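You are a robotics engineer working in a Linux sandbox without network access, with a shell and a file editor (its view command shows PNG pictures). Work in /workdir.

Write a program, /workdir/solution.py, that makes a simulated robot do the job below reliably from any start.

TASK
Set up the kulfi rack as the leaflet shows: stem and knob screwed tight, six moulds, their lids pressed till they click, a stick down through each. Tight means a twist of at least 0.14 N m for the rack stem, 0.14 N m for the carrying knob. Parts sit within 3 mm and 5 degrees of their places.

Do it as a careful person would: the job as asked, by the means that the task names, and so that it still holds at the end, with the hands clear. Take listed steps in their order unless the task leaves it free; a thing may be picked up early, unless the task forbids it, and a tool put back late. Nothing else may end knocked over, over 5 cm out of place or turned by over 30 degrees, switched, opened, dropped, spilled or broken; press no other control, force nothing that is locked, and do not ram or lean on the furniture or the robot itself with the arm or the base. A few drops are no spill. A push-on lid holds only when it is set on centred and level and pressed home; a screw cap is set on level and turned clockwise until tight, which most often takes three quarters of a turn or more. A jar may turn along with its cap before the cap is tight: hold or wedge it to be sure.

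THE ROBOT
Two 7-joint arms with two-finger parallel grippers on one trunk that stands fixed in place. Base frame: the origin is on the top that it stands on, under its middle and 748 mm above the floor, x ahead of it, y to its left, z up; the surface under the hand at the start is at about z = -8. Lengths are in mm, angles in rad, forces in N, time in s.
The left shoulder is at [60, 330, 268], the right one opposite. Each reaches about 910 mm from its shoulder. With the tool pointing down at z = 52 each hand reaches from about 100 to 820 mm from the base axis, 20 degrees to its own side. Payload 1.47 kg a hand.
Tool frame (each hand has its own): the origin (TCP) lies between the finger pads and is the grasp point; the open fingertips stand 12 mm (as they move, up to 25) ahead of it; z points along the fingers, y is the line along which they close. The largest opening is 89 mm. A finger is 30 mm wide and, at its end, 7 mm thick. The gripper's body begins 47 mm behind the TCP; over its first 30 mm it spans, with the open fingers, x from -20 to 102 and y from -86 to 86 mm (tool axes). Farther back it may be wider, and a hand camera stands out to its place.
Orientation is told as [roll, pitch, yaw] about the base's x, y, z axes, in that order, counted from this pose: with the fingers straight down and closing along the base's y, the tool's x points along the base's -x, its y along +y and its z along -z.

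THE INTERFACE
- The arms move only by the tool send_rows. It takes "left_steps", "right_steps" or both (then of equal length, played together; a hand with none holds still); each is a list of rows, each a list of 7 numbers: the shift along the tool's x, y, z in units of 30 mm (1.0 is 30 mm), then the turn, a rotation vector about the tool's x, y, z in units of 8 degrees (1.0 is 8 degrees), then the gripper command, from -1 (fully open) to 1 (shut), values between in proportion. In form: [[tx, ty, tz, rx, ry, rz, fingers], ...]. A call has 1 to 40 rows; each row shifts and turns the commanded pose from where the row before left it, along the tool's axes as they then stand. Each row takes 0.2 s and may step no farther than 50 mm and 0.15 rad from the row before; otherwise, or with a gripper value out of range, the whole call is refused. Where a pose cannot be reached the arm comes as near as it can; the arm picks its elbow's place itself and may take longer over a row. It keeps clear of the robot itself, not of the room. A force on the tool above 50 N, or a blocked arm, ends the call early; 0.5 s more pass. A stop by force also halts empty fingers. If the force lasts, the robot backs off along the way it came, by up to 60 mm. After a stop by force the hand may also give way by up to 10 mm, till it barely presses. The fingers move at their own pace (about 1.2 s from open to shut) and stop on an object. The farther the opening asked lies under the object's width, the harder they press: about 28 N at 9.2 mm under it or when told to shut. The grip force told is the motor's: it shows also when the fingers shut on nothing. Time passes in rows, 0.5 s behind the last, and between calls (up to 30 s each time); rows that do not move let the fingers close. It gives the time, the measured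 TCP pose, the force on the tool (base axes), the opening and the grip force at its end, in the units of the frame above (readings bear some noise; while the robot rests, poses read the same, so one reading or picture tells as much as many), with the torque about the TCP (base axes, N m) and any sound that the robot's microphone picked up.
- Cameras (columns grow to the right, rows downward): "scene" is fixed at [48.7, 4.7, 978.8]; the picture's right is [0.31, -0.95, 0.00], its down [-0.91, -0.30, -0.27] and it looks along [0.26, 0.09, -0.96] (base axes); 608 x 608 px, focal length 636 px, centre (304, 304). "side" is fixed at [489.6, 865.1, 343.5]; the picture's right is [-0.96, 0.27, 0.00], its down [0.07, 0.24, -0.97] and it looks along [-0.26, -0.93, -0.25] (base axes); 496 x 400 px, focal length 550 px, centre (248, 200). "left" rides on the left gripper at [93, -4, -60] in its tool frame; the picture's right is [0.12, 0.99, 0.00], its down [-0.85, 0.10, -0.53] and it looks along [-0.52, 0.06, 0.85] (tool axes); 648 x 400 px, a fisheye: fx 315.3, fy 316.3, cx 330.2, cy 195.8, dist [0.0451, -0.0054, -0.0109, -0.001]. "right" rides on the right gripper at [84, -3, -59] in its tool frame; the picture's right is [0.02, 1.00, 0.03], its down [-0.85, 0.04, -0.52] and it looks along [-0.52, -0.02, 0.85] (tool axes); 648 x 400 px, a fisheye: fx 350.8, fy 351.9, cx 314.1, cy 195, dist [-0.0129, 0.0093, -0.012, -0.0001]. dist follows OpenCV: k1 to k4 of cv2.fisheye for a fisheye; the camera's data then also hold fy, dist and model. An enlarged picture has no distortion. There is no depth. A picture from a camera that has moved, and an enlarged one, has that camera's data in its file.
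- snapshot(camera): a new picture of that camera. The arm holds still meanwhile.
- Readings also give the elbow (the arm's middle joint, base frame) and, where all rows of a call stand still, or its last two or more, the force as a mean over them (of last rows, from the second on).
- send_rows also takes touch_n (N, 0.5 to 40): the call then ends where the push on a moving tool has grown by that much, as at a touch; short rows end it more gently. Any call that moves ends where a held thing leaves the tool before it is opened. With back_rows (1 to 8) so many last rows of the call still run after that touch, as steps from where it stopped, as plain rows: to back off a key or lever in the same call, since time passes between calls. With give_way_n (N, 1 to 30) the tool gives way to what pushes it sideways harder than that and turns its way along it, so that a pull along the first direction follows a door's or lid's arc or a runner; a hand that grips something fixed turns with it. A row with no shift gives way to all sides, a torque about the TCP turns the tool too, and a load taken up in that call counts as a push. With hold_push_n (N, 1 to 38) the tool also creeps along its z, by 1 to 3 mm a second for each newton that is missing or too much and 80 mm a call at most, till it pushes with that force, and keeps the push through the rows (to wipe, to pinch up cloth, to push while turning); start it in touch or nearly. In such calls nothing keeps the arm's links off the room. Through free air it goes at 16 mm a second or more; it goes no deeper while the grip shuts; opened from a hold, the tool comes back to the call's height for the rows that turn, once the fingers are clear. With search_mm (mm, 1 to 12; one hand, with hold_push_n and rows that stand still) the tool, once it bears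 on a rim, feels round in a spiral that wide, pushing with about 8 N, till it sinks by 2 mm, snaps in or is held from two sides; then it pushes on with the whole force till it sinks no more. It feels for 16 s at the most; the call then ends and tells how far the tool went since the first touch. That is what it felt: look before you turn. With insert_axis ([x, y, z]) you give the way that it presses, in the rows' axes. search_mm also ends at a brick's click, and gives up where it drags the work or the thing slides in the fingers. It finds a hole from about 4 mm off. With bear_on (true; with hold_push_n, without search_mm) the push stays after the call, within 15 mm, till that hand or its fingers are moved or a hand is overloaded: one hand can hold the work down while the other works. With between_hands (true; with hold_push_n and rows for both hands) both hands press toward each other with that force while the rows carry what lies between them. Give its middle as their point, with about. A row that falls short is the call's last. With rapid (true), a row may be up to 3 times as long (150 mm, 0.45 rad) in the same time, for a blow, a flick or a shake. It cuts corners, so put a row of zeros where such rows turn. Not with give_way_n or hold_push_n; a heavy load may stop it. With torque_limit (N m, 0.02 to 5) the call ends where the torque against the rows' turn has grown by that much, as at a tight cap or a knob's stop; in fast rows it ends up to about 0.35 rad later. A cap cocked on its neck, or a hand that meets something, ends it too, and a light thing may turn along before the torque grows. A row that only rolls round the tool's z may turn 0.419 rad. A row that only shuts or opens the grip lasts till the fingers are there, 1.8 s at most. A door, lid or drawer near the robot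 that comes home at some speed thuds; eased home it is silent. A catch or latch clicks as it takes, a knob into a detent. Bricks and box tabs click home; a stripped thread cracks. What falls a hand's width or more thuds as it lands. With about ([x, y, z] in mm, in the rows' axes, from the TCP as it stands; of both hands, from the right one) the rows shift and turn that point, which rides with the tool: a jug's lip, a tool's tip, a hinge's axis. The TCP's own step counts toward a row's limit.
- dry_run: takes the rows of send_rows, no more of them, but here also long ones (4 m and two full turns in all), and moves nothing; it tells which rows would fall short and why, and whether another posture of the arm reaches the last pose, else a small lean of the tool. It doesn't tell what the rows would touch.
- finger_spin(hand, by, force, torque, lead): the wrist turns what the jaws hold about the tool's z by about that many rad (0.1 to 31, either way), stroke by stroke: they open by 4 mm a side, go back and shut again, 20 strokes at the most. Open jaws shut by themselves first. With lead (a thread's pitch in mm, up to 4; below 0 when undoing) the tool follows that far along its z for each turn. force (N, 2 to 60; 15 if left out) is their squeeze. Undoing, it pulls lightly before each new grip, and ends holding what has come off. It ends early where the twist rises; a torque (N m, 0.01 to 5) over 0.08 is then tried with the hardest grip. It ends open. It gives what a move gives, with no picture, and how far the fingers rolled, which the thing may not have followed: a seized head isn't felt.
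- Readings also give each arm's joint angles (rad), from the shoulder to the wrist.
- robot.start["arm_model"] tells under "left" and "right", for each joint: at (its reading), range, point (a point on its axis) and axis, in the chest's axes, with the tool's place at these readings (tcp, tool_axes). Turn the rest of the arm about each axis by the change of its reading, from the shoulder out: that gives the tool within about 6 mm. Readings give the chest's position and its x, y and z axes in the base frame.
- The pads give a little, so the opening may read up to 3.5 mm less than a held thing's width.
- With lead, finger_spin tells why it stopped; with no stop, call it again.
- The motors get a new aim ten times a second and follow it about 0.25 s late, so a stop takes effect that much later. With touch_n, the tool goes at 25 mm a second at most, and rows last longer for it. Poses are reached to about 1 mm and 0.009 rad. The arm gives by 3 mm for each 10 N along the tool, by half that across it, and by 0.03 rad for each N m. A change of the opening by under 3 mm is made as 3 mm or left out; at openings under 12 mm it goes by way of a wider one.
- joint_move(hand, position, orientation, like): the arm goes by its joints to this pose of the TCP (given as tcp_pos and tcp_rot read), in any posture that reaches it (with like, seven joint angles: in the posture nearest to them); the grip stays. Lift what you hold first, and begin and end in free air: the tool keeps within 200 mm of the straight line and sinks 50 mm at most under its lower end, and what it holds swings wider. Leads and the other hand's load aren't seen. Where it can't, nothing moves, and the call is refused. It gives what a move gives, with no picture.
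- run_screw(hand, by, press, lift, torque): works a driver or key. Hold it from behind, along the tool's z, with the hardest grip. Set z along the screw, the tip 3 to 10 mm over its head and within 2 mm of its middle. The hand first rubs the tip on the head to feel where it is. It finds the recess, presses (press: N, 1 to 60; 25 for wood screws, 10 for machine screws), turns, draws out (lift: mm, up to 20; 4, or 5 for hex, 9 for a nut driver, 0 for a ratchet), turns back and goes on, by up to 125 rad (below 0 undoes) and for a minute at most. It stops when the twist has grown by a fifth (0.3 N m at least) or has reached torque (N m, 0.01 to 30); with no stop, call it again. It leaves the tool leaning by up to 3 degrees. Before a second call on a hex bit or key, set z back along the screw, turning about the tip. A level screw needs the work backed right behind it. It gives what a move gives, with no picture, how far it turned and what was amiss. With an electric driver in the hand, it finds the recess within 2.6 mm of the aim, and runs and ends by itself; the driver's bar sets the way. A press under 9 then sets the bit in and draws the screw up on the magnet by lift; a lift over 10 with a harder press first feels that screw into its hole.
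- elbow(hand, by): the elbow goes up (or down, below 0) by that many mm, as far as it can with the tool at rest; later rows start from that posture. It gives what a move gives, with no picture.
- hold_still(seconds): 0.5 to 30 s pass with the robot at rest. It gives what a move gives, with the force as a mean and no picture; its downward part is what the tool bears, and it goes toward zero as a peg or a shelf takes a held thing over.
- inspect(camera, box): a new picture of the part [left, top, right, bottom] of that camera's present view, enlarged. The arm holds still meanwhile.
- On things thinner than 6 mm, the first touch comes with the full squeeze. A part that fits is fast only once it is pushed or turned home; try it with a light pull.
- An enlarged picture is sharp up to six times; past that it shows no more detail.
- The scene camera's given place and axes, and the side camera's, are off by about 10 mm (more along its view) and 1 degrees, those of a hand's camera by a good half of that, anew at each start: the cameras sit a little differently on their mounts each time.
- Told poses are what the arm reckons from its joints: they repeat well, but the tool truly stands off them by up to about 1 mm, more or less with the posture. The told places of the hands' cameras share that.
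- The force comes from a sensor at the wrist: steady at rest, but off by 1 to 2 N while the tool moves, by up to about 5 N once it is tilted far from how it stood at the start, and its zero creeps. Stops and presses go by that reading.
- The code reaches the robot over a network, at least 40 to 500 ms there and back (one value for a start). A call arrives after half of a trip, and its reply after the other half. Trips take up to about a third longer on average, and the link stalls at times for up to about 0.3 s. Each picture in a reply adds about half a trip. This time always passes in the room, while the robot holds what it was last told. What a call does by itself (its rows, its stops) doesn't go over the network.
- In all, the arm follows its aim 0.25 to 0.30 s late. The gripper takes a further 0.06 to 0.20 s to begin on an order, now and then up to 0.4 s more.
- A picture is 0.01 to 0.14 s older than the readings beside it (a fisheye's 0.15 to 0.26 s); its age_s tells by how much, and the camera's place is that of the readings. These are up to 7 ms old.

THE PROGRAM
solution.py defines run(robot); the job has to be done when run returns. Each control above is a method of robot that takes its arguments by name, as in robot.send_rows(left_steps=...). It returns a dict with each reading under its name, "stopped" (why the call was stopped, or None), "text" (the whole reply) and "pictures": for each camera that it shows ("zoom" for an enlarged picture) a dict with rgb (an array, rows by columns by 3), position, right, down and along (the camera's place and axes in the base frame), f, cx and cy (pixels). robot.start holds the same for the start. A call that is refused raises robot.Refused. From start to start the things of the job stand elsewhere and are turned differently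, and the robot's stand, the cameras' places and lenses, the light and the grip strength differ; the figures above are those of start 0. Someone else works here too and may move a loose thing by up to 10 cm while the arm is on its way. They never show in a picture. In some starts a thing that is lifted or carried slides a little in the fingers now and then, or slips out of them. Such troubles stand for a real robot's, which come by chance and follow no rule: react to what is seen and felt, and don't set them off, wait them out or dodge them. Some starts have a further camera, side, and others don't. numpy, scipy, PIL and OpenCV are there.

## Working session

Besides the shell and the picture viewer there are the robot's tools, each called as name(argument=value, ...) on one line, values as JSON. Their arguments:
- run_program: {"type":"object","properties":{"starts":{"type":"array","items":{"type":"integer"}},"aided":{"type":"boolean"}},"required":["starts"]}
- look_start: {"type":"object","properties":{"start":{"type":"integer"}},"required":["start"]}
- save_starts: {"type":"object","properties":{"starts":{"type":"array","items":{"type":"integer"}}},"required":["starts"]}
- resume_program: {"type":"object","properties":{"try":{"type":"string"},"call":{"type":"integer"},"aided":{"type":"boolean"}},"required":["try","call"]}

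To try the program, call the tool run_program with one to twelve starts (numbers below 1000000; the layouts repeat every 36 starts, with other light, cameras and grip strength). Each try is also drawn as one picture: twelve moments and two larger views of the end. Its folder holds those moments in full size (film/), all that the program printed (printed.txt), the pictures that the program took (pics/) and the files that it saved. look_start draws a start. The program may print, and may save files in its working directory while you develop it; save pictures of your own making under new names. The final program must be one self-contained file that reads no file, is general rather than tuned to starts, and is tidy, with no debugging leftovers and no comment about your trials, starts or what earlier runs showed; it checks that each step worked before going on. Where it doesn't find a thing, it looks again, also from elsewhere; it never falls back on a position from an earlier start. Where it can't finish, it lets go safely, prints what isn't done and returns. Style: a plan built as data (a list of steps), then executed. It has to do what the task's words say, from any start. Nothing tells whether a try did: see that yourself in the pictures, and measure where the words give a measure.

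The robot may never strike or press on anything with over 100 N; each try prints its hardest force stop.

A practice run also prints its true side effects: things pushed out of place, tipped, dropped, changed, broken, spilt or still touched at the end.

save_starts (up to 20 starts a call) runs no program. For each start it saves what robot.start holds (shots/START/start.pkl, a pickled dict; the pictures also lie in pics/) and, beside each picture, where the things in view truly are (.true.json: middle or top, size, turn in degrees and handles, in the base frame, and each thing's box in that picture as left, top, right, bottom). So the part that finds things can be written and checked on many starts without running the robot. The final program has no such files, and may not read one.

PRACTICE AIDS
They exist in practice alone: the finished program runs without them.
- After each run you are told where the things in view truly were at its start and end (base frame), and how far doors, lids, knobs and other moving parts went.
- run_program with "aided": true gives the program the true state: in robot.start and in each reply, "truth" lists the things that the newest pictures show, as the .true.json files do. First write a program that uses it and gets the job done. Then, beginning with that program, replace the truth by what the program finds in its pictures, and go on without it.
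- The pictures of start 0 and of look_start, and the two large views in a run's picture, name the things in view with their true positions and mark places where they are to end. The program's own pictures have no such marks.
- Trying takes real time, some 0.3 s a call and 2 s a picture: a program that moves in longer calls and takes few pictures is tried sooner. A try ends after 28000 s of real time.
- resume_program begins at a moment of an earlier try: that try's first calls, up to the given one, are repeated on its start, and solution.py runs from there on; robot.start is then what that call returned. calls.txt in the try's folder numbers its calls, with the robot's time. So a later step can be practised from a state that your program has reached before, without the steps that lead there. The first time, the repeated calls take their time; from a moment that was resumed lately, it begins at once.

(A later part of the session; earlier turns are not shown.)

```bash
cd /workdir && cat src/f_world.py
```

```text
# ---------------------------------------------------------------- the room

SHOULDERS = (shift((60, 330, 0)), shift((60, -330, 0)))
ROBOT_BODY = [post(np.eye(4), 57, -20, 55), post(np.eye(4), 45, 55, 85), post(np.eye(4), 22, 85, 1400),
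              box(np.eye(4), (-95, -28, 78), (72, 28, 115)),
              *(box(foot, (-81, -81, -20), (81, 81, 0)) for foot in SHOULDERS),
              *(post(foot, radius, 0, top) for foot in SHOULDERS for radius, top in ((66, 11), (52, 150)))]


class World:
    """What is known of the table. The mat's pose is the middle of its top, with x away from the robot."""

    def __init__(self, mat, mat_half):
        self.mat, self.mat_half = mat, mat_half
        self.rack = None
        self.loose = []
        self.surveyed = False

    @property
    def scale(self):
        return self.rack.scale

    def inside_mat(self, points):
        """How far points lie within the mat's edge; below zero off the mat."""
        return (self.mat_half - np.abs(carry(inverse(self.mat), points)[..., :2])).min(-1)

    def ground(self, points):
        return self.mat[2, 3] - MAT_THICKNESS * (self.inside_mat(points) < 0)

    def floor(self):
        return [box(self.mat, (*-self.mat_half, -50), (*self.mat_half, 0)),
                box(self.mat, (-2000, -2000, -500), (2000, 2000, -MAT_THICKNESS))]

    def fixtures(self):
        """The robot's body, the two walls and the leaflet, which leans back behind the mat."""
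        leaflet = self.mat @ shift((192, 0, -MAT_THICKNESS)) @ turn(EY * np.radians(25))
        return ROBOT_BODY + [box(self.mat, (-2000, -1200, -500), (2000, -610, 2000)),
                             box(self.mat, (400, -2000, -500), (1000, 2000, 2000)),
                             box(leaflet, (0, -230, -80), (150, 235, 315))]

    def things(self, *without):
        return [solid for thing in filter(None, [self.rack, *self.loose]) if thing not in without
                for solid in thing.solids()]

    def obstacles(self):
        """The kit as solids; till it has been surveyed, all the space in which it may stand."""
        if self.surveyed:
            return self.things()
        return [box(self.mat, (x, -2000, -50), (2000, 2000, top)) for x, top in ((-2000, 95), (50, 150))]

    def parts(self, kind):
        return [part for part in self.loose if part.kind == kind]

    def free_spots(self, part, reserved=()):
        """A few roomy places on the mat for a part, the near ones first."""
        grid = carry(self.mat, [(x, y, 0) for x in range(-200, 201, 20) for y in range(-400, 401, 20)])
        grid = grid[self.inside_mat(grid) > 45]
        room = np.min([solid.distance(grid + 12 * EZ) for solid in (*self.fixtures(), *self.things(part), *reserved)], 0)
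        spots = []
        for spot in grid[np.argsort(0.05 * norm(grid - part.middle) - np.minimum(room, 110))]:
            if len(spots) < 3 and all(norm(spot - other) > 90 for other in spots):
                spots.append(spot)
        return spots

    def footing(self, offsets=np.zeros(3)):
        """How far all of the rack's seats stand within the mat's edge, if it is shifted by some offsets."""
        seats = np.array([self.rack.member("mould", seat).pose[:3, 3] for seat in range(len(SEATS))])
        return self.inside_mat(offsets[..., None, :] + seats).min(-1)

    def room_for_rack(self):
        """A near place where the rack stands firmly on the mat, and the loose parts that are in its way."""
        centre, radius = self.rack.pose[:3, 3], PLATE_RADIUS * self.scale
        offsets = np.array([(x, y, 0) for x in range(-201, 202, 6) for y in range(-201, 202, 6)], float)
        movable = [part for part in self.loose if part.kind in ("mould", "lid")]
        fixed = self.fixtures() + self.things(self.rack, *movable)
        room = np.min([solid.distance(centre + offsets + 20 * EZ) for solid in fixed], 0)
        met = np.zeros((len(movable), len(offsets)), bool)
        for row, part in zip(met, movable):
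            points = (part.hull() - centre) * (1, 1, 0)
            nearest = np.clip(points @ offsets.T / norm(offsets) ** 2, 0, 1)[..., None] * offsets
            row[:] = norm(points[:, None] - nearest).min(0) < min(radius + 8, norm(points).min() - 0.5)
        k = np.argmin(norm(offsets) + 70 * met.sum(0) + 3 * np.maximum(radius + 60 - room, 0)
                      + 1e4 * (self.footing(offsets) < 3))
        return np.append((centre + offsets[k])[:2], self.mat[2, 3]), list(itertools.compress(movable, met[:, k]))

    def add(self, part):
        """Note a part; a block is taken to be full till a look shows otherwise."""
        self.loose.append(part)
        if isinstance(part.shape, Block):
            self.loose += [Part(part.shape.holds, part.pose @ shift(self.scale * np.array([0, y, HOLE_FLOOR])), self.scale)
                           for y in part.shape.holes]


# ---------------------------------------------------------------- getting about

STYLES = np.array([(0, 0), (0.7, 0), (-0.7, 0), (1.4, 0), (-1.4, 0)])
SPINS = np.array([turn(EZ * angle) for angle in np.linspace(0, 2 * np.pi, 36, endpoint=False)])
LIFTS = np.arange(0, 281, 35)
TRAVEL_GAP = 20.0


@dataclass
class Station:
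    """A tool pose that a hand can reach in a straight line from a hover, and its posture at the hover."""
    hand: Hand
    pose: np.ndarray
    rise: np.ndarray
    joints: np.ndarray
    merit: float
    part: Part = None       # what is taken or left there
    opening: float = None   # how far the fingers have room to open

    @property
    def hover(self):
        return shift(self.rise) @ self.pose

    def withdraw(self):
        """Back the hand straight out, as far as the hover."""
        way, here = unit(self.rise), self.hand.pose
        self.hand.move(shift(way * (way @ (self.hover - here)[:3, 3])) @ here, stride=20)


def best(stations):
    return max(filter(None, stations), key=lambda station: station.merit, default=None)


class Pilot:
    """Chooses postures and ways that keep clear of everything. One hand works while the other is parked."""

    def __init__(self, hands, world):
        self.hands, self.world = hands, world
        self.working = None
        self.shunned = []
        self.dice = np.random.default_rng(0)

    def other(self, hand):
        return self.hands[hand is self.hands[0]]

    def loaded_balls(self, hand):
        """The hand's balls as it is now, with what it holds."""
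        if hand.held is None:
            return hand.balls(hand.width)
        hull = hand.held.hull()
        return np.vstack([hand.balls(hand.width), np.c_[hull, np.ones(len(hull))]])

    def arm_gaps(self, hand, q, balls):
        """For each posture, the least gap of the arm to the room and of arm and hand to the robot itself."""
        world, arm, other = self.world, hand.arm, self.other(hand)
        own, radii, links = arm.balls(q), arm.ball_radii, arm.ball_links
        room = gap_to_solids(own[:, 4:], radii[4:], world.floor() + world.fixtures() + world.obstacles())
        moving, sizes = np.hstack([own, placed(arm.tool(q), balls)]), np.r_[radii, balls[:, 3]]
        outer = np.r_[links >= 6, np.ones(len(balls), bool)]
        itself = gap_to_balls(moving[:, outer], sizes[outer], own[:, links <= 2], radii[links <= 2])
        far = other.balls(FULL_OPENING)
        far_centres = np.vstack([other.arm.balls(other.parked), placed(other.arm.tool(other.parked), far)])
        across = gap_to_balls(moving, sizes, far_centres, np.r_[radii, far[:, 3]]) - 30
        return np.minimum.reduce([room, itself, across])

    def gaps(self, hand, q):
        world, balls = self.world, self.loaded_balls(hand)
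        solids = world.floor() + world.fixtures() + world.obstacles()
        return np.minimum(self.arm_gaps(hand, q, balls),
                          gap_to_solids(placed(hand.arm.tool(q), balls), balls[:, 3], solids))

    def station(self, hand, poses, rise, balls, things, bonus=0.0, least_gap=1.0):
        """The best of some tool poses for a hand, each to be reached from a hover that lies off it by rise."""
        world, arm = self.world, hand.arm
        way = np.linspace(0, 1, int(norm(rise) / 15) + 2)[:, None, None, None] * rise
        centres = placed(poses, balls)
        gaps = gap_to_solids(centres + way, balls[:, 3], world.fixtures() + things, least_gap + 8).min(0)
        fits = (gaps > least_gap) & (gap_to_solids(centres, balls[:, 3], world.floor()) > 0)
        choices = np.flatnonzero(fits & (norm(poses[:, :3, 3] - arm.shoulder) < 900))
        if not len(choices):
            return None
        low, arrived = arm.postures(poses[choices], STYLES)
        good = arrived & (arm.leeway(low) > 0.08)
        low, choices = low[good], np.repeat(choices, len(STYLES))[good]
        if not len(choices):
            return None
        high, arrived = arm.solve(shift(rise) @ poses[choices], low, 6)
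        bulky = balls[balls[:, 3] > 10]
        room = np.minimum(self.arm_gaps(hand, low, bulky), self.arm_gaps(hand, high, bulky))
        leeway = np.minimum(arm.leeway(low), arm.leeway(high))
        merit = ((gaps + bonus)[choices] + 0.15 * room + 8 * np.minimum(leeway, 0.4)
                 - norm((high - hand.joints) * (2, 1, 1, 1, 1, 1, 0.6)) - 3 * (hand is not self.working)
                 - 0.7 * np.abs(high[:, 2]) - 6 * np.maximum(np.abs(high[:, 0]) - 1.7, 0))
        for posture in self.shunned:
            merit -= 10 * np.exp(-(norm(high - posture) / 0.6) ** 2)
        good = arrived & (room > 5) & (leeway > 0.08) & (np.abs(high - low).max(1) < 0.9)
        if not good.any():
            return None
        k = np.where(good, merit, -np.inf).argmax()
        return Station(hand, poses[choices[k]], rise, high[k], merit[k])

    def passable(self, hand, begin, end):
        """Whether the way by the joints is clear; near its ends it may be as close as they are."""
        q = np.linspace(begin, end, int(norm((end - begin) * (20, 20, 14, 14, 12, 12, 5))) + 6)
        places = hand.arm.tool(q)[:, :3, 3]
        if (norm(places - np.linspace(places[0], places[-1], len(q))).max() > 170
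                or places[:, 2].min() < min(places[0, 2], places[-1, 2]) - 35):
            return False
        gaps = self.gaps(hand, q)
        near_ends = [gaps[k] - 1.5 + 0.1 * norm(places - places[k]) for k in (0, -1)]
        return bool(np.all(gaps > np.minimum(TRAVEL_GAP, np.minimum(*near_ends))))

    def ladder(self, hand, q):
        """The postures straight above one, as far up as the way is free."""
        rungs = [q]
        for lift in LIFTS[1:]:
            found, arrived = hand.arm.solve((shift(EZ * lift) @ hand.arm.tool(q))[None], rungs[-1:], 4)
            if not arrived[0] or hand.arm.leeway(found[0]) < min(0.06, hand.arm.leeway(q) - 0.01):
                break
            rungs.append(found[0])
        gaps = self.gaps(hand, np.array(rungs))
        return rungs[:np.cumprod(gaps > min(gaps[0] - 1, 2)).sum()]

    def routes(self, hand, goal):
        """Ways to a posture, the short ones first: up, by the joints, perhaps over other postures, and down."""
        ups, downs = self.ladder(hand, hand.joints), self.ladder(hand, goal)
        for i, j in sorted(itertools.product(range(len(ups)), range(len(downs))),
                           key=lambda pair: sum(pair) + 3 * np.count_nonzero(pair)):
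            yield i, j, [ups[i], downs[j]]
        for spread in np.linspace(0.2, 0.9, 250):
            i, j = self.dice.integers(len(ups)), self.dice.integers(len(downs))
            stops = np.linspace(ups[i], downs[j], self.dice.integers(3, 5))[1:-1]
            stops += spread * self.dice.normal(size=stops.shape) * (1, 0.7, 0.7, 0.7, 0.7, 0.7, 1)
            if hand.arm.leeway(stops).min() > 0.1 and self.gaps(hand, stops).min() > TRAVEL_GAP:
                yield i, j, [ups[i], *stops, downs[j]]

    def travel(self, hand, pose, joints):
        for up, down, route in self.routes(hand, joints):
            if all(self.passable(hand, *leg) for leg in zip(route, route[1:])):
                if up:
                    hand.move(shift(EZ * LIFTS[up]) @ hand.pose)
                for stop in route[1:-1]:
                    hand.swing(hand.arm.tool(stop), stop)
                hand.swing(shift(EZ * LIFTS[down]) @ pose, route[-1])
                if down:
                    hand.move(pose)
                return
        raise NoWay("no clear way was found")

    def park(self):
        hand = self.working
        if hand is not None:
            self.travel(hand, hand.arm.tool(hand.parked), hand.parked)
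        self.working = None

    def go(self, choose):
        """Take a hand to the hover of the station that choose gives, after parking the other hand."""
        self.shunned = []
        for _ in range(5):
            station = choose()
            if station is None:
                return None
            if station.hand is not self.working:
                self.park()
            self.working = station.hand
            try:
                self.travel(station.hand, station.hover, station.joints)
                return station
            except NoWay:
                self.shunned.append(station.joints)
        return None

    def choose_parking(self, hand):
        """Move a hand off to its own end of the mat, where it will wait from now on."""
        poses = np.concatenate([self.world.mat @ shift((x, -hand.arm.side * y, 360)) @ SPINS[::3] @ frame(TOOL_ZERO)
                                for x in (-40, 60, 160) for y in (420, 470, 520)])
        aside = np.abs(carry(inverse(self.world.mat), poses[:, :3, 3])[:, 1])
        station = self.station(hand, poses, 0 * EZ, hand.balls(FULL_OPENING), self.world.obstacles(), 0.04 * aside, 35)
        if station is None:
            raise Trouble("no place to park was found")
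        self.travel(hand, station.pose, station.joints)
        hand.parked = hand.joints

    def lookout(self, hand, target, distance, slants, bearing=None):
        """A station from which a hand's camera faces a target, if it can at the first slant and from that bearing."""
        camera = frame(np.array([EY, EX, -EZ]).T * (-1, -1, 1), EZ * distance)
        poses = np.concatenate([shift(target) @ SPINS @ turn(EY * slant) @ camera for slant in slants])
        wish = np.zeros(len(SPINS)) if bearing is None else 12 * SPINS[:, :3, 0] @ heading(bearing)
        bonus = np.concatenate([wish - 4 * k for k in range(len(slants))])
        return self.station(hand, poses @ inverse(hand.camera), 0 * EZ, self.loaded_balls(hand),
                            self.world.obstacles(), bonus, 12)
```

```bash
cd /workdir && cat src/g_find.py src/h_scout.py
```

```text
# ---------------------------------------------------------------- finding things in pictures

SCAN_SPAN = 130


def find_mat(view):
    """The green mat's pose and half sizes."""
    flat = view.from_above(np.array([350.0, 0, 0]), 700)
    red, green, blue = np.moveaxis(flat.smooth, 2, 0)
    mask = ((green > 1.2 * red) & (green > 1.1 * blue) & (green > 25)).astype(np.uint8)
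    pixels = np.argwhere(cv2.morphologyEx(mask, cv2.MORPH_OPEN, np.ones((11, 11)))[::2, ::2])[:, ::-1] * 2
    if len(pixels) < 10000:
        raise Trouble("the mat wasn't found")
    middle, size, angle = cv2.minAreaRect(flat.at_height(pixels, 0)[:, :2].astype(np.float32))
    angle = (angle + 90 * (size[0] > size[1]) + 90) % 180 - 90
    return shift((*middle, 0)) @ turn(EZ * np.radians(angle)), np.sort(size) / 2


def candidates(view, outline, rests, centre, span, tile, least):
    """Where a model may rest within span of a centre: (score, pose) pairs, the best first.

    rests are the model's sized poses over the base frame's origin, all of about one height.
    """
    height = np.median(carry(rests[0], outline(carry(inverse(rests[0]), EZ * 500))[0])[:, 2])
    flat = view.from_above(np.array([*centre[:2], height]), span + 100)
    edges = edge_field(flat.smooth, 1.0)
    count = int(np.ceil(2 * span / tile))
    reach = int(span / count) + 1
    found = []
    for offset in itertools.product(np.linspace(-span, span, 2 * count + 1)[1::2], repeat=2):
        if not view.shows(view.project([*(centre[:2] + offset), height]), -reach):
            continue
        poses = shift((*(centre[:2] + offset), 0)) @ np.array(rests)
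        scores = np.array([slide_scores(edges, *trace(flat, inverse(flat.pose) @ pose,
                                                      *outline(carry(inverse(pose), view.eye))), reach)
                           for pose in poses])
        top = scores.max(0)
        for row, column in np.argwhere((top > least) & (top == cv2.dilate(top, np.ones((21, 21))))):
            found.append((top[row, column],
                          shift((column - reach, reach - row, 0)) @ poses[scores[:, row, column].argmax()]))
    return sorted(found, key=lambda pair: -pair[0])


def unsized(pose):
    """A sized pose split into a plain one and its scale."""
    scale = float(norm(pose[:3, 0]))
    return sized(pose, 1 / scale), scale


def hidden(points, eye, solids):
    """Which points have a solid between them and the eye."""
    probes = points + np.linspace(0.01, 0.8, 32)[:, None, None] * (eye - points)
    middles = probes.mean(1)
    spans = norm(probes - middles[:, None]).max(1)
    covered = np.zeros(len(points), bool)
    for solid in solids:
        covered |= (solid.distance(probes[solid.distance(middles) < spans]) < 0).any(0)
    return covered


def in_sight(view, thing, solids=()):
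    """The outline of a part or of the rack, without the stretches that the fingers or some solids hide."""
    pose = sized(thing.pose, thing.scale)

    def seen(eye):
        points, tangents = thing.outline(eye)
        free = ~hidden(carry(pose, points), view.eye, [*view.fingers, *solids])
        return points[free], tangents[free]

    return seen


def edge_points(thing, eye):
    pose = sized(thing.pose, thing.scale)
    return carry(pose, thing.outline(carry(inverse(pose), eye))[0])


def exposure(view, part, solids):
    """The share of a part that a picture would show, and whether that has the part's colour."""
    points = edge_points(part, view.eye)
    pixels = view.project(points)
    free = view.shows(pixels) & ~hidden(points, view.eye, [*view.fingers, *solids])
    if not free.any():
        return 0.0, False
    inner = 0.65 * pixels[free] + 0.35 * pixels[free].mean(0)
    red, green, blue = np.log(view.sample(inner[None])[0] + 2).T
    hue, (least, most) = np.median([red - green, blue - green], axis=1), part.shape.colour
    return float(free.mean()), bool(np.all((hue > least) & (hue < most)))


def match(view, thing, pivot, spread, slide, solids=()):
    """The motion about a frame that lays a part or the rack on a picture's edges, and its support."""
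    pose = sized(thing.pose, thing.scale)
    sight = view, in_sight(view, thing, solids), lambda x: inverse(view.pose) @ about(pivot, x) @ pose
    x, shares = fit_edges([sight], spread, slide)
    return about(pivot, x), shares[0]


def grounded(view, world, kind, outline, rests, centre, span, tile, least):
    """Scored guesses at parts that rest on the mat or the table, apart from other things and in sight."""
    ground = sized(frame(world.mat[:3, :3], EZ * (world.mat[2, 3] - 2)), world.scale)
    solids = world.fixtures() + world.things(*world.parts(kind))
    for score, pose in candidates(view, outline, ground @ rests, centre, span, tile, least):
        part = Part(kind, *unsized(pose))
        ray = part.top - view.eye
        part = part.moved(shift(ray / ray[2] * (world.ground(part.middle) - ground[2, 3])))
        if min(solid.distance(part.middle) for solid in solids) > 2:
            shown, coloured = exposure(view, part, solids)
            if shown > 0.6 and coloured:
                yield score, part, solids


def sightings(view, world, kind, centre, fallen):
    """Parts of a kind that a picture seems to show round a place, the likeliest first."""
    shape, found = SHAPES[kind], []
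    tile = 2 * SCAN_SPAN if isinstance(shape, Block) else 90 if fallen else 45
    for index, rests in enumerate(shape.rests(fallen)):
        if (kind, fallen, index) == ("mould", True, 0):
            found += mouths(view, world, rests, centre)
            continue
        guesses = grounded(view, world, kind, shape.outline, rests, centre, SCAN_SPAN, tile, 0.2)
        for _, part, solids in itertools.islice(guesses, 20):
            motion, share = match(view, part, shift(part.middle), (6, 6, 3, 0.02, 0.02, 0.2), 0, solids)
            found.append((share, part.moved(motion)))
    return [part for score, part in sorted(found, key=lambda pair: -pair[0]) if score > 0.28]


def mouths(view, world, rests, centre):
    """Lying moulds. Their sides mirror the table, so they are known by their dark mouths."""
    radius, height = SHAPES["mould"].marks[0]
    for score, part, _ in grounded(view, world, "mould", lambda eye: circle(radius, height), rests, centre,
                                   1.4 * SCAN_SPAN, 46, 0.35):
        pose = sized(part.pose, part.scale)
        within, around = (view.sample(view.project(carry(pose, circle(size * radius, height)[0]))[None]).sum(2)
                          for size in (0.6, 1.5))
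        facing = unit(view.eye - part.top) @ part.pose[:3, 2]
        if facing > 0.3 and np.percentile(within, 60) < 0.75 * np.percentile(around, 20):
            yield score, part


def best_match(view, part, pivot, spread, slide, turns, solids):
    """The support and the part of the best match, when the part is also tried with some turns about the pivot."""
    fits = []
    for rotation in (np.zeros(3), *turns):
        guess = part.moved(about(pivot, np.r_[0, 0, 0, rotation]))
        motion, share = match(view, guess, pivot, spread, slide, solids)
        fits.append((share - 0.2 * norm(rotation), guess.moved(motion)))
        if share > 0.75:
            break
    return max(fits, key=lambda fit: fit[0])


def measure(view, part, solids):
    """The support for a resting part in an enlarged picture, and the part as it shows there."""
    if isinstance(part.shape, Block):
        pivot, spread, slide, turns = part.top, (5, 5, 2, 0.002, 0.002, 0.05), 3, []
    elif part.lying:
        pivot, spread, slide = part.top, (5, 5, 2, 0.03, 0.03, 0.1), 3
        turns = np.outer((0.08, -0.08, 0.16, -0.16, 0.26, -0.26), EZ)
    elif part.kind == "stick":
        pivot, spread, slide = part.on_axis(10), (1, 1, 0.3, 0.03, 0.03, 0.01), 0
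        turns = [lean * heading(angle) for lean in (0.025, 0.05) for angle in np.arange(8) * np.pi / 4 + 16 * lean]
    else:
        pivot, spread, slide = part.top, (5, 5, 5, 0.03, 0.03, 0.01), 5
        turns = (0.25 if part.shape.height < 50 else 0.03) * heading(np.arange(6) * np.pi / 3)
    return best_match(view, part, shift(pivot), spread, slide, turns, solids)


def measure_held(view, part, tool):
    """The same for a part between the fingers, where it can only slide and turn in the plane of the pads."""
    pivot = frame(tool[:3, :3], part.on_axis(part.shape.grip_height))
    step, slide = (0.02, 0) if part.kind == "stick" else (0.1, 8)
    turns = step * np.outer((1, -1, 2, -2, 3, -3, 4, -4, 5, -5), EY)
    return best_match(view, part, pivot, (2, 0.7, 3, 0.01, 3 * step, 0.01), slide, turns, ())


def measure_rack(view, rack, solids):
    """The same for the rack, which may have slid a little and turned since it was last seen."""
    per_mm = view.focal[0] / norm(view.eye - rack.top)
    edges = edge_field(view.smooth, max(1.0, 0.5 * per_mm))

    def score(guess):
        local = inverse(view.pose) @ sized(guess.pose, guess.scale)
        pixels, normals = trace(view, local, *guess.outline(inverse(local)[:3, 3]))
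        seen = view.shows(pixels)
        return slide_scores(edges, pixels[seen], normals[seen], int(8 * per_mm)).max() if seen.any() else 0.0

    rack = max((rack.moved(about(rack.pose, (0, 0, 0, 0, 0, yaw))) for yaw in np.arange(-20, 21) * 0.025), key=score)
    motion, share = match(view, rack, shift(rack.top), (5, 5, 1, 0.01, 0.01, 0.03), 8, solids)
    return share, rack.moved(motion)


def find_rack(view, centre, span, known=None):
    """The rack as one picture shows it, or None; it is looked for as it was last known, or else empty."""
    if known is None:
        known = Rack(np.eye(4), 1.0)
        rests = [sized(turn(EZ * np.radians(angle)), scale)
                 for angle in range(0, 60, 3) for scale in np.linspace(0.92, 1.08, 5)]
    else:
        level = shift(EZ * known.pose[2, 3]) @ turn(EZ * rotvec(known.pose)[2])
        rests = [sized(level @ turn(EZ * np.radians(angle)), known.scale) for angle in range(-30, 30, 3)]
    found = candidates(view, known.outline, rests, centre, span, 2 * span, 0.2)
    return Rack(*unsized(found[0][1]), known.fitted) if found else None


def fit_mount(rack, views):
    """Fit the rack together with the error in a camera's mount; gives the least support, the rack and that error.

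    Each view may also be off a little by itself, as the arm's readings are.
    """
    correction = np.eye(4)
    spread = [10, 10, 10, 0.05, 0.05, 0.05, 0.03] + [4, 4, 4, 0.01, 0.01, 0.01] + [0.4] * 3 * len(views)

    def local(x, k):
        camera = views[k].told @ correction @ nudge(x[7:]) @ shift(x[13 + 3 * k:][:3])
        return inverse(camera) @ sized(rack.pose @ nudge(x), rack.scale * (1 + x[6]))

    for slide in (14, 4, 2):
        x, shares = fit_edges([(view, in_sight(view, rack), partial(local, k=k)) for k, view in enumerate(views)],
                              spread, slide)
        rack, correction = Rack(rack.pose @ nudge(x), rack.scale * (1 + x[6])), correction @ nudge(x[7:])
    print(np.round(shares, 2), rack.pose[:3, 3], rotvec(rack.pose) * 57.3, round(rack.scale, 4), correction[:3, 3], rotvec(correction) * 57.3)  # DEV
    return min(shares), rack, correction


def fit_mat(world, views):
    """The mat's pose and half sizes as its edges show in pictures from the hands."""
    slab, solids = Block(tuple(world.mat_half), MAT_THICKNESS, "", ()), world.fixtures() + world.things()
    under = world.mat @ shift(-EZ * MAT_THICKNESS)

    def outline(eye, view):
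        points, tangents = (column[::3] for column in slab.outline(eye))
        free = ~hidden(carry(under, points), view.eye, view.fingers + solids)
        return points[free], tangents[free]

    def local(x, view):
        return inverse(view.pose) @ under @ nudge((*x[:2], 0, 0, 0, x[2])) @ np.diag([*(1 + x[3:]), 1, 1])

    x, _ = fit_edges([(view, partial(outline, view=view), partial(local, view=view)) for view in views],
                     (20, 20, 0.03, 0.05, 0.05), reaches=(25, 16, 10, 6, 3, 2))
    return world.mat @ nudge((*x[:2], 0, 0, 0, x[2])), world.mat_half * (1 + x[3:])


# ---------------------------------------------------------------- looking round

# Distance, slant and bearing of the looks at the rack that calibrate a hand's camera.
CALIBRATION_LOOKS = ((330, 0.15, -1.4), (200, 0.65, 0.0), (320, 0.6, 1.4), (210, 0.4, 2.8))
# Places to look at, in the mat's frame: a grid over the mat and the table before it, then the table round them.
NEAR_PLACES = ((100, -90), (100, -270), (-70, -270), (-230, -270), (-230, -90), (-70, -90),
               (100, 90), (-70, 90), (100, 270), (-70, 270), (-230, 270), (-230, 90))
FAR_PLACES = ((-380, 130), (-380, -130), (-190, -480), (50, -480), (270, -370), (270, 370), (50, 480), (-190, 480))
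# The support that a fit needs where a part is expected, and where it is newly found.
LIKELY = 0.35
SURE = {"stick block": 0.6, "stem block": 0.6, "lid": 0.47, "knob": 0.55, "mould": 0.55, "stem": 0.55, "stick": 0.55}


class Scout:
    """Keeps the world up to date by looking."""

    def __init__(self, link, pilot):
        self.link, self.pilot, self.world, self.hands = link, pilot, pilot.world, pilot.hands

    def face(self, hands, target, distance, slants, bearing=None):
        """Bring the camera of one of the hands to face a target; gives that hand, or None if none can."""
        station = self.pilot.go(lambda: best(self.pilot.lookout(hand, target, distance, slants, bearing)
                                             for hand in hands))
        if station is None:
            return None
        station.hand.settle()
        return station.hand

    def places(self, grid):
        return [carry(self.world.mat, (x, y, 20)) for x, y in grid]

    def spot_rack(self, hand):
        """The rack as a hand first sees it: where the scene camera shows it, or else anywhere on the table."""
        world = self.world
        scene = View(self.link.snapshot("scene"))
        rough = find_rack(scene, carry(world.mat, (-90, 0, 0)), 250, world.rack)
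        guesses = [carry(rack.pose, EZ * 35) for rack in (world.rack, rough) if rack]
        for target in guesses + self.places(NEAR_PLACES):
            if self.face([hand], target, 330, (0.15, 0.4), hand.arm.side * CALIBRATION_LOOKS[0][2]):
                rack = find_rack(hand.look(), target, SCAN_SPAN, world.rack)
                if rack and rough and world.rack is None:
                    mat, world.mat_half = find_mat(scene)
                    world.mat = shift(np.clip(rack.pose[:3, 3] - rough.pose[:3, 3], -50, 50)) @ mat
                if rack:
                    return rack
        raise Trouble("the rack wasn't found")

    def calibrate(self, hand):
        """Measure the rack and the mount of a hand's camera on pictures from several sides."""
        world, rack, views = self.world, self.spot_rack(hand), []
        target = carry(rack.pose, EZ * 35)
        for distance, slant, bearing in CALIBRATION_LOOKS:
            if self.face([hand], target, distance, (slant, 0.55, 0.3), hand.arm.side * bearing):
                views.append(hand.look(target[None], 110))
        if len(views) < 3:
            raise Trouble("the rack can't be seen from enough sides")
        for lean in (0 * EZ, *(0.06 * heading(np.arange(6) * np.pi / 3 - np.pi / 2))):
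            guess = Rack(about(shift(target), np.r_[0, 0, 0, lean]) @ rack.pose, rack.scale)
            share, fitted, correction = fit_mount(guess, views)
            if share > 0.6:
                fitted.scale = (fitted.scale + (world.rack or fitted).scale) / 2
                world.rack, hand.correction = fitted, correction
                return self.level_mat()
        raise Trouble("the pictures of the rack don't agree")

    def level_mat(self):
        """Take the mat's height from the rack, which rests on it, on the table, or on both."""
        world = self.world
        rim = carry(sized(world.rack.pose, world.scale), circle(PLATE_RADIUS, 0)[0])
        if np.ptp(rim[:, 2]) > 4:
            world.mat[2, 3] = rim[:, 2].min() + MAT_THICKNESS
        else:
            world.mat[2, 3] = rim[:, 2].mean() + MAT_THICKNESS * (world.inside_mat(rim.mean(0)) < -45)

    def track_rack(self, hand):
        """Measure the rack again from where a hand is; tells whether it is still about there."""
        rack = self.world.rack
        solids = self.world.fixtures() + self.world.things(rack) + (hand.load.solids() if hand.held else [])
        view = hand.look(edge_points(rack, hand.eye), 15)
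        for guess in (lambda: rack, lambda: find_rack(view, rack.pose[:3, 3], 30, rack) or rack):
            guess = guess()
            motion, share = match(view, guess, guess.pose @ shift(EZ * RING_TOP), (5, 5, 1, 0.01, 0.01, 0.1), 5, solids)
            dev_note("rack", seen=motion @ guess.pose, fitted=list(rack.fitted), share=share)  # DEV
            print("   rack", (motion @ guess.pose)[:3, 3], rotvec(motion @ guess.pose) * 57.3, "share %.2f" % share)  # DEV
            if share > LIKELY + 0.1:
                rack.pose = motion @ guess.pose
                return True
        return False

    def regain_rack(self, hand):
        """Find the rack after it has been moved."""
        self.world.rack.pose = self.spot_rack(hand).pose
        if not (self.face([hand], carry(self.world.rack.pose, EZ * RING_TOP), 300, (0.4, 0.2, 0.6))
                and self.track_rack(hand)):
            raise Trouble("the rack wasn't found again")

    def examine(self, hand, part, least):
        """Measure a part on an enlarged picture; tells whether it is there."""
        view = hand.look(edge_points(part, hand.eye), 10)
        share, seen = measure(view, part, self.world.fixtures() + self.world.things(part))
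        dev_note("examine", part=(part.kind, part.pose), seen=seen.pose, share=share)  # DEV
        print("   examine", part.kind, seen.middle, "tilt %.1f" % np.degrees(seen.tilt), "moved", seen.top - part.top, "share %.2f" % share)  # DEV
        if share > least:
            part.pose = seen.pose
        return share > least

    def missing(self):
        """The kinds of which there should be more than are known."""
        known = [part.kind for part in self.world.loose] + [kind for kind, _ in self.world.rack.fitted]
        known += [hand.held.kind for hand in self.hands if hand.held]
        return [kind for kind, count in COUNTS.items() if known.count(kind) < count]

    def scan(self, hand, centre, fallen=False):
        """Look for the missing parts round a place, and note those that are found; gives the picture."""
        world, view = self.world, hand.look()
        for kind in self.missing():
            tried = []
            for part in sightings(view, world, kind, centre, fallen) if fallen or kind != "stick" else ():
                taken = [other.middle for other in world.parts(kind)]
                if (kind not in self.missing() or len(tried) >= 3 or any(norm(part.top - top) < 10 for top in tried)
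                        or any(solid.distance(middle) < 3 for solid in part.solids() for middle in taken)):
                    continue
                if self.examine(hand, part, SURE[kind]):
                    world.add(part)
                else:
                    tried.append(part.top)
        return view

    def searches(self, near):
        """Looks of (place, slants, bearing, whether for fallen parts), from the likeliest on."""
        grid, steep, slanted = self.places(NEAR_PLACES), (0.1, 0.4, 0.7), (0.7, 0.5)
        toward_robot = rotvec(self.world.mat)[2] + np.pi
        if near is not None:
            grid.sort(key=lambda place: norm(place - near))
            yield near, steep, None, False
            yield near, steep, None, True
        yield from ((place, steep, None, False) for place in grid)
        if near is None:
            grid.sort(key=lambda place: np.round(self.world.inside_mat(place) / 100) - place[1] / 1e4)
        for bearing in toward_robot + np.array([0, 2.1, -2.1]):
            yield from ((place, slanted, bearing, True) for place in grid)
        yield from ((place, steep, None, fallen) for place in self.places(FAR_PLACES) for fallen in (False, True))
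        yield from ((place, slanted, toward_robot + 1, False) for place in grid)

    def survey(self, near=None):
        """Look round the table till everything is found."""
        world, views = self.world, []
        for place, slants, bearing, fallen in self.searches(near):
            if not self.missing():
                break
            hand = self.face(self.hands, place, 330, slants, bearing)
            print("survey", place, bearing, fallen, hand and hand.name, self.missing())  # DEV
            if hand:
                views.append(self.scan(hand, place, fallen))
        if not world.surveyed:
            world.mat, world.mat_half = fit_mat(world, views[:len(NEAR_PLACES)])
            world.surveyed = True

    def lose(self, hand, part):
        """Forget a part that isn't where it was, and its block if that has gone too, and look for them."""
        world = self.world
        world.loose.remove(part)
        for block in world.parts(f"{part.kind} block"):
            if self.face([hand], block.top, 330, (0.1, 0.4, 0.7)) and not self.examine(hand, block, SURE[block.kind]):
                world.loose = [other for other in world.loose if other.kind not in (part.kind, block.kind)]
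        self.survey(near=part.middle)
```

```bash
cd /workdir && cat src/i_handle.py src/j_assemble.py src/z_run.py
```

```text
# ---------------------------------------------------------------- handling parts

# Groups of leans that a hand may have from the axis of what it holds, from the most natural on.
LEANS = ((0.0, 0.13, 0.26), (0.4, -0.25, -0.5), (-0.7, -0.85, -1.0), (-1.15, -1.35))
SPARES = (14, 7)    # how much wider than a part the fingers open
PICK_RISE = 100 * EZ
TOUCH = 4.0


class Handler:
    """Takes parts up and puts them down."""

    def __init__(self, scout):
        self.scout, self.pilot, self.world, self.hands = scout, scout.pilot, scout.world, scout.hands

    def holder(self):
        return next((hand for hand in self.hands if hand.held), None)

    def approach(self, hand, part, poses, rise, bonus=0.0, things=None):
        """The best station for taking or leaving a part at one of some tool poses, or None."""
        things = self.world.things(part) if things is None else things
        for spare in SPARES:
            balls = hand.balls(part.width, part.width + spare)
            station = self.pilot.station(hand, poses, rise, balls, things, bonus + 0.5 * spare)
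            if station:
                return replace(station, part=part, opening=part.width + spare)
        return None

    def reach(self, choose, what):
        station = self.pilot.go(choose)
        if station is None:
            raise NoWay(f"{what} can't be reached")
        return station

    def choose_pick(self, parts, delivery):
        """A station at the first of some parts that can be taken with a grip for which delivery has a station too."""
        for leans in LEANS:
            grips = [(hand, parts[0].grip(lean)) for hand in self.hands for lean in leans]
            onward = [(hand, grip, delivery(hand, grip)) for hand, grip in grips]
            for part in parts:
                station = best(self.approach(hand, part, part.pose @ SPINS @ grip, PICK_RISE, then.merit)
                               for hand, grip, then in onward if then)
                if station:
                    return station
        return None

    def descend(self, station, goal):
        """Bring the open fingers down round a part."""
        hand = station.hand
        hand.move(shift(unit(station.rise) * (station.part.shape.grip_depth + 28)) @ goal)
        hand.feel(goal, TOUCH + 1)
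        if hand.short_of(goal) > 3:
            station.withdraw()
            raise Trouble(f"the fingers met something on their way to the {station.part.kind}")

    def pick(self, station):
        """From its hover, take a loose part up."""
        hand, part = station.hand, station.part
        grip = inverse(part.pose) @ station.pose
        hand.grip(station.opening)
        hand.move(shift(0.6 * station.rise) @ station.pose)
        hand.settle()
        if not self.scout.examine(hand, part, SURE[part.kind] if part.lying else LIKELY) and not part.lying:
            station.withdraw()
            self.scout.lose(hand, part)
            raise Trouble(f"the {part.kind} has been moved")
        self.descend(station, part.pose @ grip)
        hand.grip(0)
        if not hand.spans(part):
            self.release(station)
            self.scout.lose(hand, part)
            raise Trouble(f"the fingers missed the {part.kind}")
        self.world.loose.remove(part)
        hand.held = Part(part.kind, inverse(grip), part.scale)
        station.withdraw()
        self.check_grip(hand)

    def landing(self, part, spots, tilt, hand, grip):
        """A station at which a hand with some grip sets a part down, at that tilt and on one of the spots."""
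        rest = part.shape.rest(0, tilt)
        rest[:3, 3] *= part.scale
        stations = (self.approach(hand, part, shift(spot) @ SPINS @ rest @ grip, PICK_RISE) for spot in spots)
        return next(filter(None, stations), None)

    def put_down(self, hand, landing):
        """Set the held part down where landing leads, and see how it comes to rest."""
        station = self.reach(partial(landing, hand, inverse(hand.held.pose)), "a free place")
        hand.move(shift(20 * EZ) @ station.pose)
        hand.feel(shift(-8 * EZ) @ station.pose, TOUCH)
        self.check_grip(hand)
        part = hand.load
        self.release(station)
        self.world.add(part)
        hand.settle()
        if not self.scout.examine(hand, part, SURE[part.kind]):
            self.scout.lose(hand, part)

    def set_aside(self, part, reserved=()):
        """Move a part to a roomy place and leave it there, upright if one grip can turn it so far."""
        spots = self.world.free_spots(part, reserved)
        for tilt in (0,):
            landing = partial(self.landing, part, spots, tilt)
            station = self.pilot.go(partial(self.choose_pick, [part], landing))
            if station:
                self.pick(station)
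                return self.put_down(station.hand, landing)
        raise NoWay(f"a {part.kind} can't be reached")

    @staticmethod
    def check_grip(hand):
        if not hand.spans(hand.held):
            raise Trouble(f"the {hand.held.kind} has slipped out")

    @staticmethod
    def release(station):
        station.hand.grip(station.opening)
        station.hand.held = None
        station.withdraw()

    def recover(self):
        """After a trouble, look for a part that has left the fingers."""
        hand = self.holder()
        if hand:
            hand.settle()
            if not hand.spans(hand.held):
                x, y, _ = hand.load.middle
                hand.held = None
                self.scout.survey(near=np.array([x, y, self.world.mat[2, 3] + 20]))


# ---------------------------------------------------------------- assembling

@dataclass(frozen=True)
class Joint:
    """How a part goes onto the rack; heights are those of the part over its place."""
    host: str       # the part that it goes onto, unless that is the rack itself
    entry: float    # where it may first touch
    rest: float     # it is in once it stands lower than this


JOINTS = {"stem": Joint(None, 14, 7), "knob": Joint("stem", 12, 9.5), "mould": Joint(None, 38, 2.5),
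          "lid": Joint("mould", 7, 4.5), "stick": Joint("lid", 87, 3.5)}
SIGHTING_GAP = 28       # from a held part to its host while both are measured
THREAD_PITCH = 1.0
SNUG, TIGHT, TIGHT_ENOUGH = 0.07, 0.25, 0.19    # twists in N m
HELD_PRESS, FINGERTIP_PRESS = 20, 38            # forces on a lid
SPRING = 0.3            # how far the arm gives along the tool, in mm for each newton


def twisted(reply):
    """Whether a call ended at its torque limit."""
    if reply["stopped"] and "torque" not in reply["stopped"]:
        raise Trouble(reply["stopped"])
    return bool(reply["stopped"])


def rolls(angle, stride, push=0.0):
    """Steps that advance along the tool by push and then roll about it."""
    count = max(1, int(np.ceil(abs(angle) / stride)))
    return [(0, 0, push, 0, 0, 0)] + [(0, 0, 0, 0, 0, angle / count)] * count


class Fitter:
    """Puts parts onto the rack and makes them fast."""

    def __init__(self, handler):
        self.handler, self.scout, self.pilot, self.world = handler, handler.scout, handler.pilot, handler.world
        self.clicked = set()

    def delivery(self, kind, seat, hand, grip):
        """A station at which a hand with some grip brings a part to its place."""
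        goal = self.world.rack.member(kind, seat)
        rise = goal.pose[:3, 2] * (JOINTS[kind].entry * goal.scale + SIGHTING_GAP + 25)
        return self.handler.approach(hand, goal, goal.pose @ SPINS @ grip, rise)

    def fetch(self, kind, seat):
        """Take up a part of a kind so that it can be brought to its place; gives the hand."""
        world, handler = self.world, self.handler
        if not world.parts(kind):
            self.scout.survey()
        parts = sorted(world.parts(kind), key=lambda part: (part.tilt > 1, norm(part.middle - world.rack.pose[:3, 3])))
        if not parts:
            raise Trouble(f"no {kind} was found")
        station = self.pilot.go(partial(handler.choose_pick, parts, partial(self.delivery, kind, seat)))
        if station is None:
            handler.set_aside(parts[0])
            raise Trouble(f"a {kind} had to be set aside for another grip")
        print("  pick", station.hand.name, station.pose[:3, 3], "lean %.2f" % angle_between(station.pose[:3, 2], -station.part.pose[:3, 2]), "open %.0f" % station.opening)  # DEV
        handler.pick(station)
        return station.hand

    def sight(self, hand, seat):
        """Measure the held part and what it goes onto in one picture; gives the part as it is to stand."""
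        rack, kind = self.world.rack, hand.held.kind
        goal = rack.member(kind, seat)
        host = JOINTS[kind].host and rack.member(JOINTS[kind].host, seat)
        view = hand.look(np.vstack([edge_points(part, hand.eye) for part in (hand.load, host) if part]), 8)
        share, seen = measure_held(view, hand.load, hand.pose)
        dev_note("held", part=(kind, hand.load.pose), seen=seen.pose, share=share)  # DEV
        print("   held foot", (inverse(hand.pose) @ seen.pose - hand.held.pose)[:3, 3], "turn %.1f" % np.degrees(angle_between(seen.pose[:3, 2], hand.load.pose[:3, 2])), "share %.2f" % share)  # DEV
        if share > LIKELY:
            hand.held = seen.moved(inverse(hand.pose))
        if not host:
            return goal
        motion, share = match(view, host, shift(host.top), (2, 2, 0.5, 0.003, 0.003, 0.003), 3, hand.load.solids())
        dev_note("host", part=(host.kind, host.pose), seen=motion @ host.pose, share=share)  # DEV
        print("   host", host.moved(motion).top - host.top, "share %.2f" % share)  # DEV
        return goal.moved(motion) if share > LIKELY else goal

    def insert(self, station, seat):
        """From the hover, lower the held part into its place till it rests there; gives that place."""
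        hand, joint, axis = station.hand, JOINTS[station.part.kind], unit(station.rise)
        entry = joint.entry * self.world.scale

        def over(goal, height):
            return shift(axis * height) @ onto(hand.load.pose, goal.pose) @ hand.pose

        hand.move(over(self.world.rack.member(station.part.kind, seat), entry + SIGHTING_GAP))
        hand.settle()
        goal = self.sight(hand, seat)
        hand.move(over(goal, entry + 8), tolerance=1.2, stride=10)
        for _ in range(2):
            hand.feel(over(goal, -3), TOUCH)
            self.handler.check_grip(hand)
            height = axis @ (hand.load.pose - goal.pose)[:3, 3]
            print("   rests at %.1f" % height, hand.reading("ft_force"))  # DEV
            if height < joint.rest * self.world.scale:
                return goal
        station.withdraw()
        raise Trouble(f"the {goal.kind} stuck {height:.0f} mm over its place")

    def press(self, station, seat, force, clicks):
        """Push a lid down with up to a force, and note it if more clicks have been heard than before."""
        hand = station.hand
        hand.feel(shift(-(SPRING * force + 5) * unit(station.rise)) @ hand.pose, force, stride=1)
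        if hand.link.clicks > clicks:
            self.clicked.add(seat)

    def set_on(self, kind, seat=None):
        """Bring a part to its place on the rack; a lid is pressed while it is still held."""
        rack, handler = self.world.rack, self.handler
        hand = handler.holder() or self.fetch(kind, seat)
        station = handler.reach(partial(self.delivery, kind, seat, hand, inverse(hand.held.pose)), "its place")
        hand.settle()
        handler.check_grip(hand)
        if not self.scout.track_rack(hand):
            self.scout.regain_rack(hand)
            raise Trouble("the rack has been moved")
        clicks = hand.link.clicks
        goal = self.insert(station, seat)
        if kind == "lid":
            self.press(station, seat, HELD_PRESS, clicks)
        handler.release(station)
        hand.settle()
        seen = replace(goal)
        self.scout.examine(hand, seen, LIKELY)
        rack.fitted.append((kind, seat))

    def roll_range(self, hand):
        """How far back and forth a hand can roll where it is."""
        angles = np.arange(-62, 63) * 0.1
        q = hand.joints + np.outer(angles, np.eye(7)[6] * hand.arm.side)
        balls = hand.balls(hand.width)
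        solids = self.world.fixtures() + self.world.things(self.world.rack)
        free = ((q[:, 6] > hand.arm.low[6] + 0.25) & (q[:, 6] < hand.arm.high[6] - 0.25)
                & (gap_to_solids(placed(hand.arm.tool(q), balls), balls[:, 3], solids) > 10)
                & (self.pilot.arm_gaps(hand, q, balls) > 5))
        return angles[~free & (angles < 0)].max() + 0.1, angles[~free & (angles > 0)].min() - 0.1

    def take_by(self, kind):
        """Bring a hand down round the stem or the knob on the rack, along its axis; gives the station."""
        world, handler = self.world, self.handler
        part = world.rack.member(kind, None)
        poses, rise = part.pose @ SPINS @ part.grip(0), 70 * part.pose[:3, 2]
        station = handler.reach(lambda: best(handler.approach(hand, part, poses, rise, things=world.things(world.rack))
                                             for hand in handler.hands), f"the {kind}")
        hand = station.hand
        hand.grip(station.opening)
        hand.settle()
        share, seen = measure(hand.look(edge_points(part, hand.eye), 15), part, ())
        dev_note("axis", part=(part.kind, part.pose), seen=seen.pose, share=share)  # DEV
        print("   axis", seen.top - part.top, "tilt %.1f" % np.degrees(seen.tilt), "share %.2f" % share)  # DEV
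        if share < LIKELY:
            self.scout.regain_rack(hand)
            raise Trouble(f"the {kind} isn't where it was")
        height = part.shape.grip_height
        handler.descend(station, shift(seen.on_axis(height) - part.on_axis(height)) @ station.pose)
        return station

    def wind(self, station):
        """Turn what stands between the fingers clockwise, stroke by stroke, till it is tight."""
        hand, snug, pushes = station.hand, False, itertools.cycle((12, 18, 8))
        for _ in range(24):
            hand.send(rolls(max(self.roll_range(hand)[0], -0.8 if snug else -np.inf), 0.41, -0.7))
            room, zero = self.roll_range(hand)[1], hand.twist
            hand.grip(0)
            if not hand.spans(station.part):
                raise Trouble(f"the fingers missed the {station.part.kind}")
            if snug:
                push = SPRING * next(pushes)
                if twisted(hand.send(rolls(min(room, 0.5), 0.04, push), torque_limit=TIGHT)):
                    return
                print("   slow twist %.2f" % (hand.twist - zero), hand.reading("ft_force"))  # DEV
                if hand.twist - zero > TIGHT_ENOUGH:
                    return
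                snug = hand.twist - zero > SNUG
                hand.send(rolls(0, 1, 0.7 - push))
            else:
                push = 0.7 + THREAD_PITCH * room / (2 * np.pi)
                snug = twisted(hand.send(rolls(room, 0.41, push), torque_limit=SNUG))
                print("   stroke %.1f z %.1f twist %.2f" % (room, hand.pose[2, 3], hand.twist - zero), hand.reading("ft_force"))  # DEV
            hand.grip(station.part.width + 10)
        raise Trouble(f"the {station.part.kind} doesn't come tight")

    def work_on(self, kind, action):
        """Do something with a hand round the stem or the knob, let go, and see where the rack stands then."""
        station = self.take_by(kind)
        try:
            action(station)
        finally:
            self.handler.release(station)
            station.hand.settle()
            if not self.scout.track_rack(station.hand):
                self.scout.regain_rack(station.hand)

    def screw_tight(self, kind):
        self.work_on(kind, self.wind)

    def carry_rack(self, place, station):
        hand, rack = station.hand, self.world.rack
        hand.grip(0)
        grip = inverse(rack.pose) @ hand.pose
        above, there = (onto(rack.pose, shift((*spot[:2], place[2]))) @ hand.pose for spot in (rack.pose[:3, 3], place))
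        try:
            hand.move(shift(10 * EZ) @ above, stride=4)
            hand.move(shift(10 * EZ) @ there, stride=12)
            hand.feel(shift(-4 * EZ) @ there, TOUCH + 3, stride=2)
        finally:
            rack.pose = hand.pose @ inverse(grip)

    def steady(self):
        """Carry the rack by its knob farther onto the mat, if it would tip over the mat's edge under a push."""
        world = self.world
        for _ in range(3):
            if world.footing() > -6:
                return
            place, in_way = world.room_for_rack()
            print("  steady", world.footing(), place - world.rack.pose[:3, 3], [part.kind for part in in_way])  # DEV
            for part in in_way:
                self.handler.set_aside(part, [post(shift(place), PLATE_RADIUS * world.scale, 0, 50)])
            self.work_on("knob", partial(self.carry_rack, place))
        raise Trouble("the rack still overhangs the mat's edge")

    def press_home(self, seat):
        """Press a lid with the fingertips if it hasn't clicked yet."""
        if seat in self.clicked:
            return
        lid, opening = self.world.rack.member("lid", seat), 14
        poses = lid.pose @ SPINS @ shift(EZ * (lid.shape.height * lid.scale + fingertip(opening) + 8)) @ turn(EX * np.pi)
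        station = self.handler.reach(lambda: best(
            self.pilot.station(hand, poses, 60 * lid.pose[:3, 2], hand.balls(opening), self.world.things())
            for hand in self.handler.hands), "the lid")
        hand, clicks = station.hand, station.hand.link.clicks
        hand.grip(opening)
        try:
            hand.move(station.pose)
            hand.feel(shift(-12 * lid.pose[:3, 2]) @ station.pose, TOUCH)
            self.press(station, seat, FINGERTIP_PRESS, clicks)
        finally:
            station.withdraw()
        if seat not in self.clicked:
            raise Trouble("the lid didn't click")


# ---------------------------------------------------------------- the job

TRIES = 6


class Job:
    """The actions that the plan is made of."""

    def __init__(self, robot):
        link = Link(robot)
        self.hands = [Hand(link, name) for name in HANDS]
        self.world = World(*find_mat(View(robot.start["pictures"]["scene"])))
        self.pilot = Pilot(self.hands, self.world)
        self.scout = Scout(link, self.pilot)
        self.handler = Handler(self.scout)
        self.fitter = Fitter(self.handler)

    def plan(self):
        """The steps in their order, as (name, action, arguments...)."""
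        pilot, scout, fitter, seats = self.pilot, self.scout, self.fitter, range(len(SEATS))
        return [
            *((f"clear the {hand.name} hand from the view", pilot.choose_parking, hand) for hand in self.hands),
            *((f"measure the rack with the {hand.name} hand", scout.calibrate, hand) for hand in self.hands),
            ("find the parts", scout.survey),
            ("set the stem on", fitter.set_on, "stem"),
            ("screw the stem tight", fitter.screw_tight, "stem"),
            ("set the knob on", fitter.set_on, "knob"),
            ("screw the knob tight", fitter.screw_tight, "knob"),
            ("stand the rack firmly on the mat", fitter.steady),
            *((f"put mould {seat + 1} in", fitter.set_on, "mould", seat) for seat in seats),
            *(step for seat in seats for step in ((f"set lid {seat + 1} on", fitter.set_on, "lid", seat),
                                                  (f"click lid {seat + 1} home", fitter.press_home, seat))),
            *((f"put stick {seat + 1} in", fitter.set_on, "stick", seat) for seat in seats),
            ("take the hands clear", pilot.park),
        ]

    def attempt(self, name, action, *arguments):
        """Do a step, and again after a trouble; tells whether it was done."""
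        for _ in range(TRIES):
            try:
                self.handler.recover()
                action(*arguments)
                dev_state(self, name)  # DEV
                return True
            except Trouble as trouble:
                print(f"{name}: {trouble}")
        return False


def run(robot):
    job = Job(robot)
    plan = job.plan()
    plan = dev_plan(job, plan)  # DEV
    for index, step in enumerate(plan):
        if not job.attempt(*step):
            print("Not done:", "; ".join(name for name, *_ in plan[index:]))
            return
    print("The kulfi rack is set up.")
```

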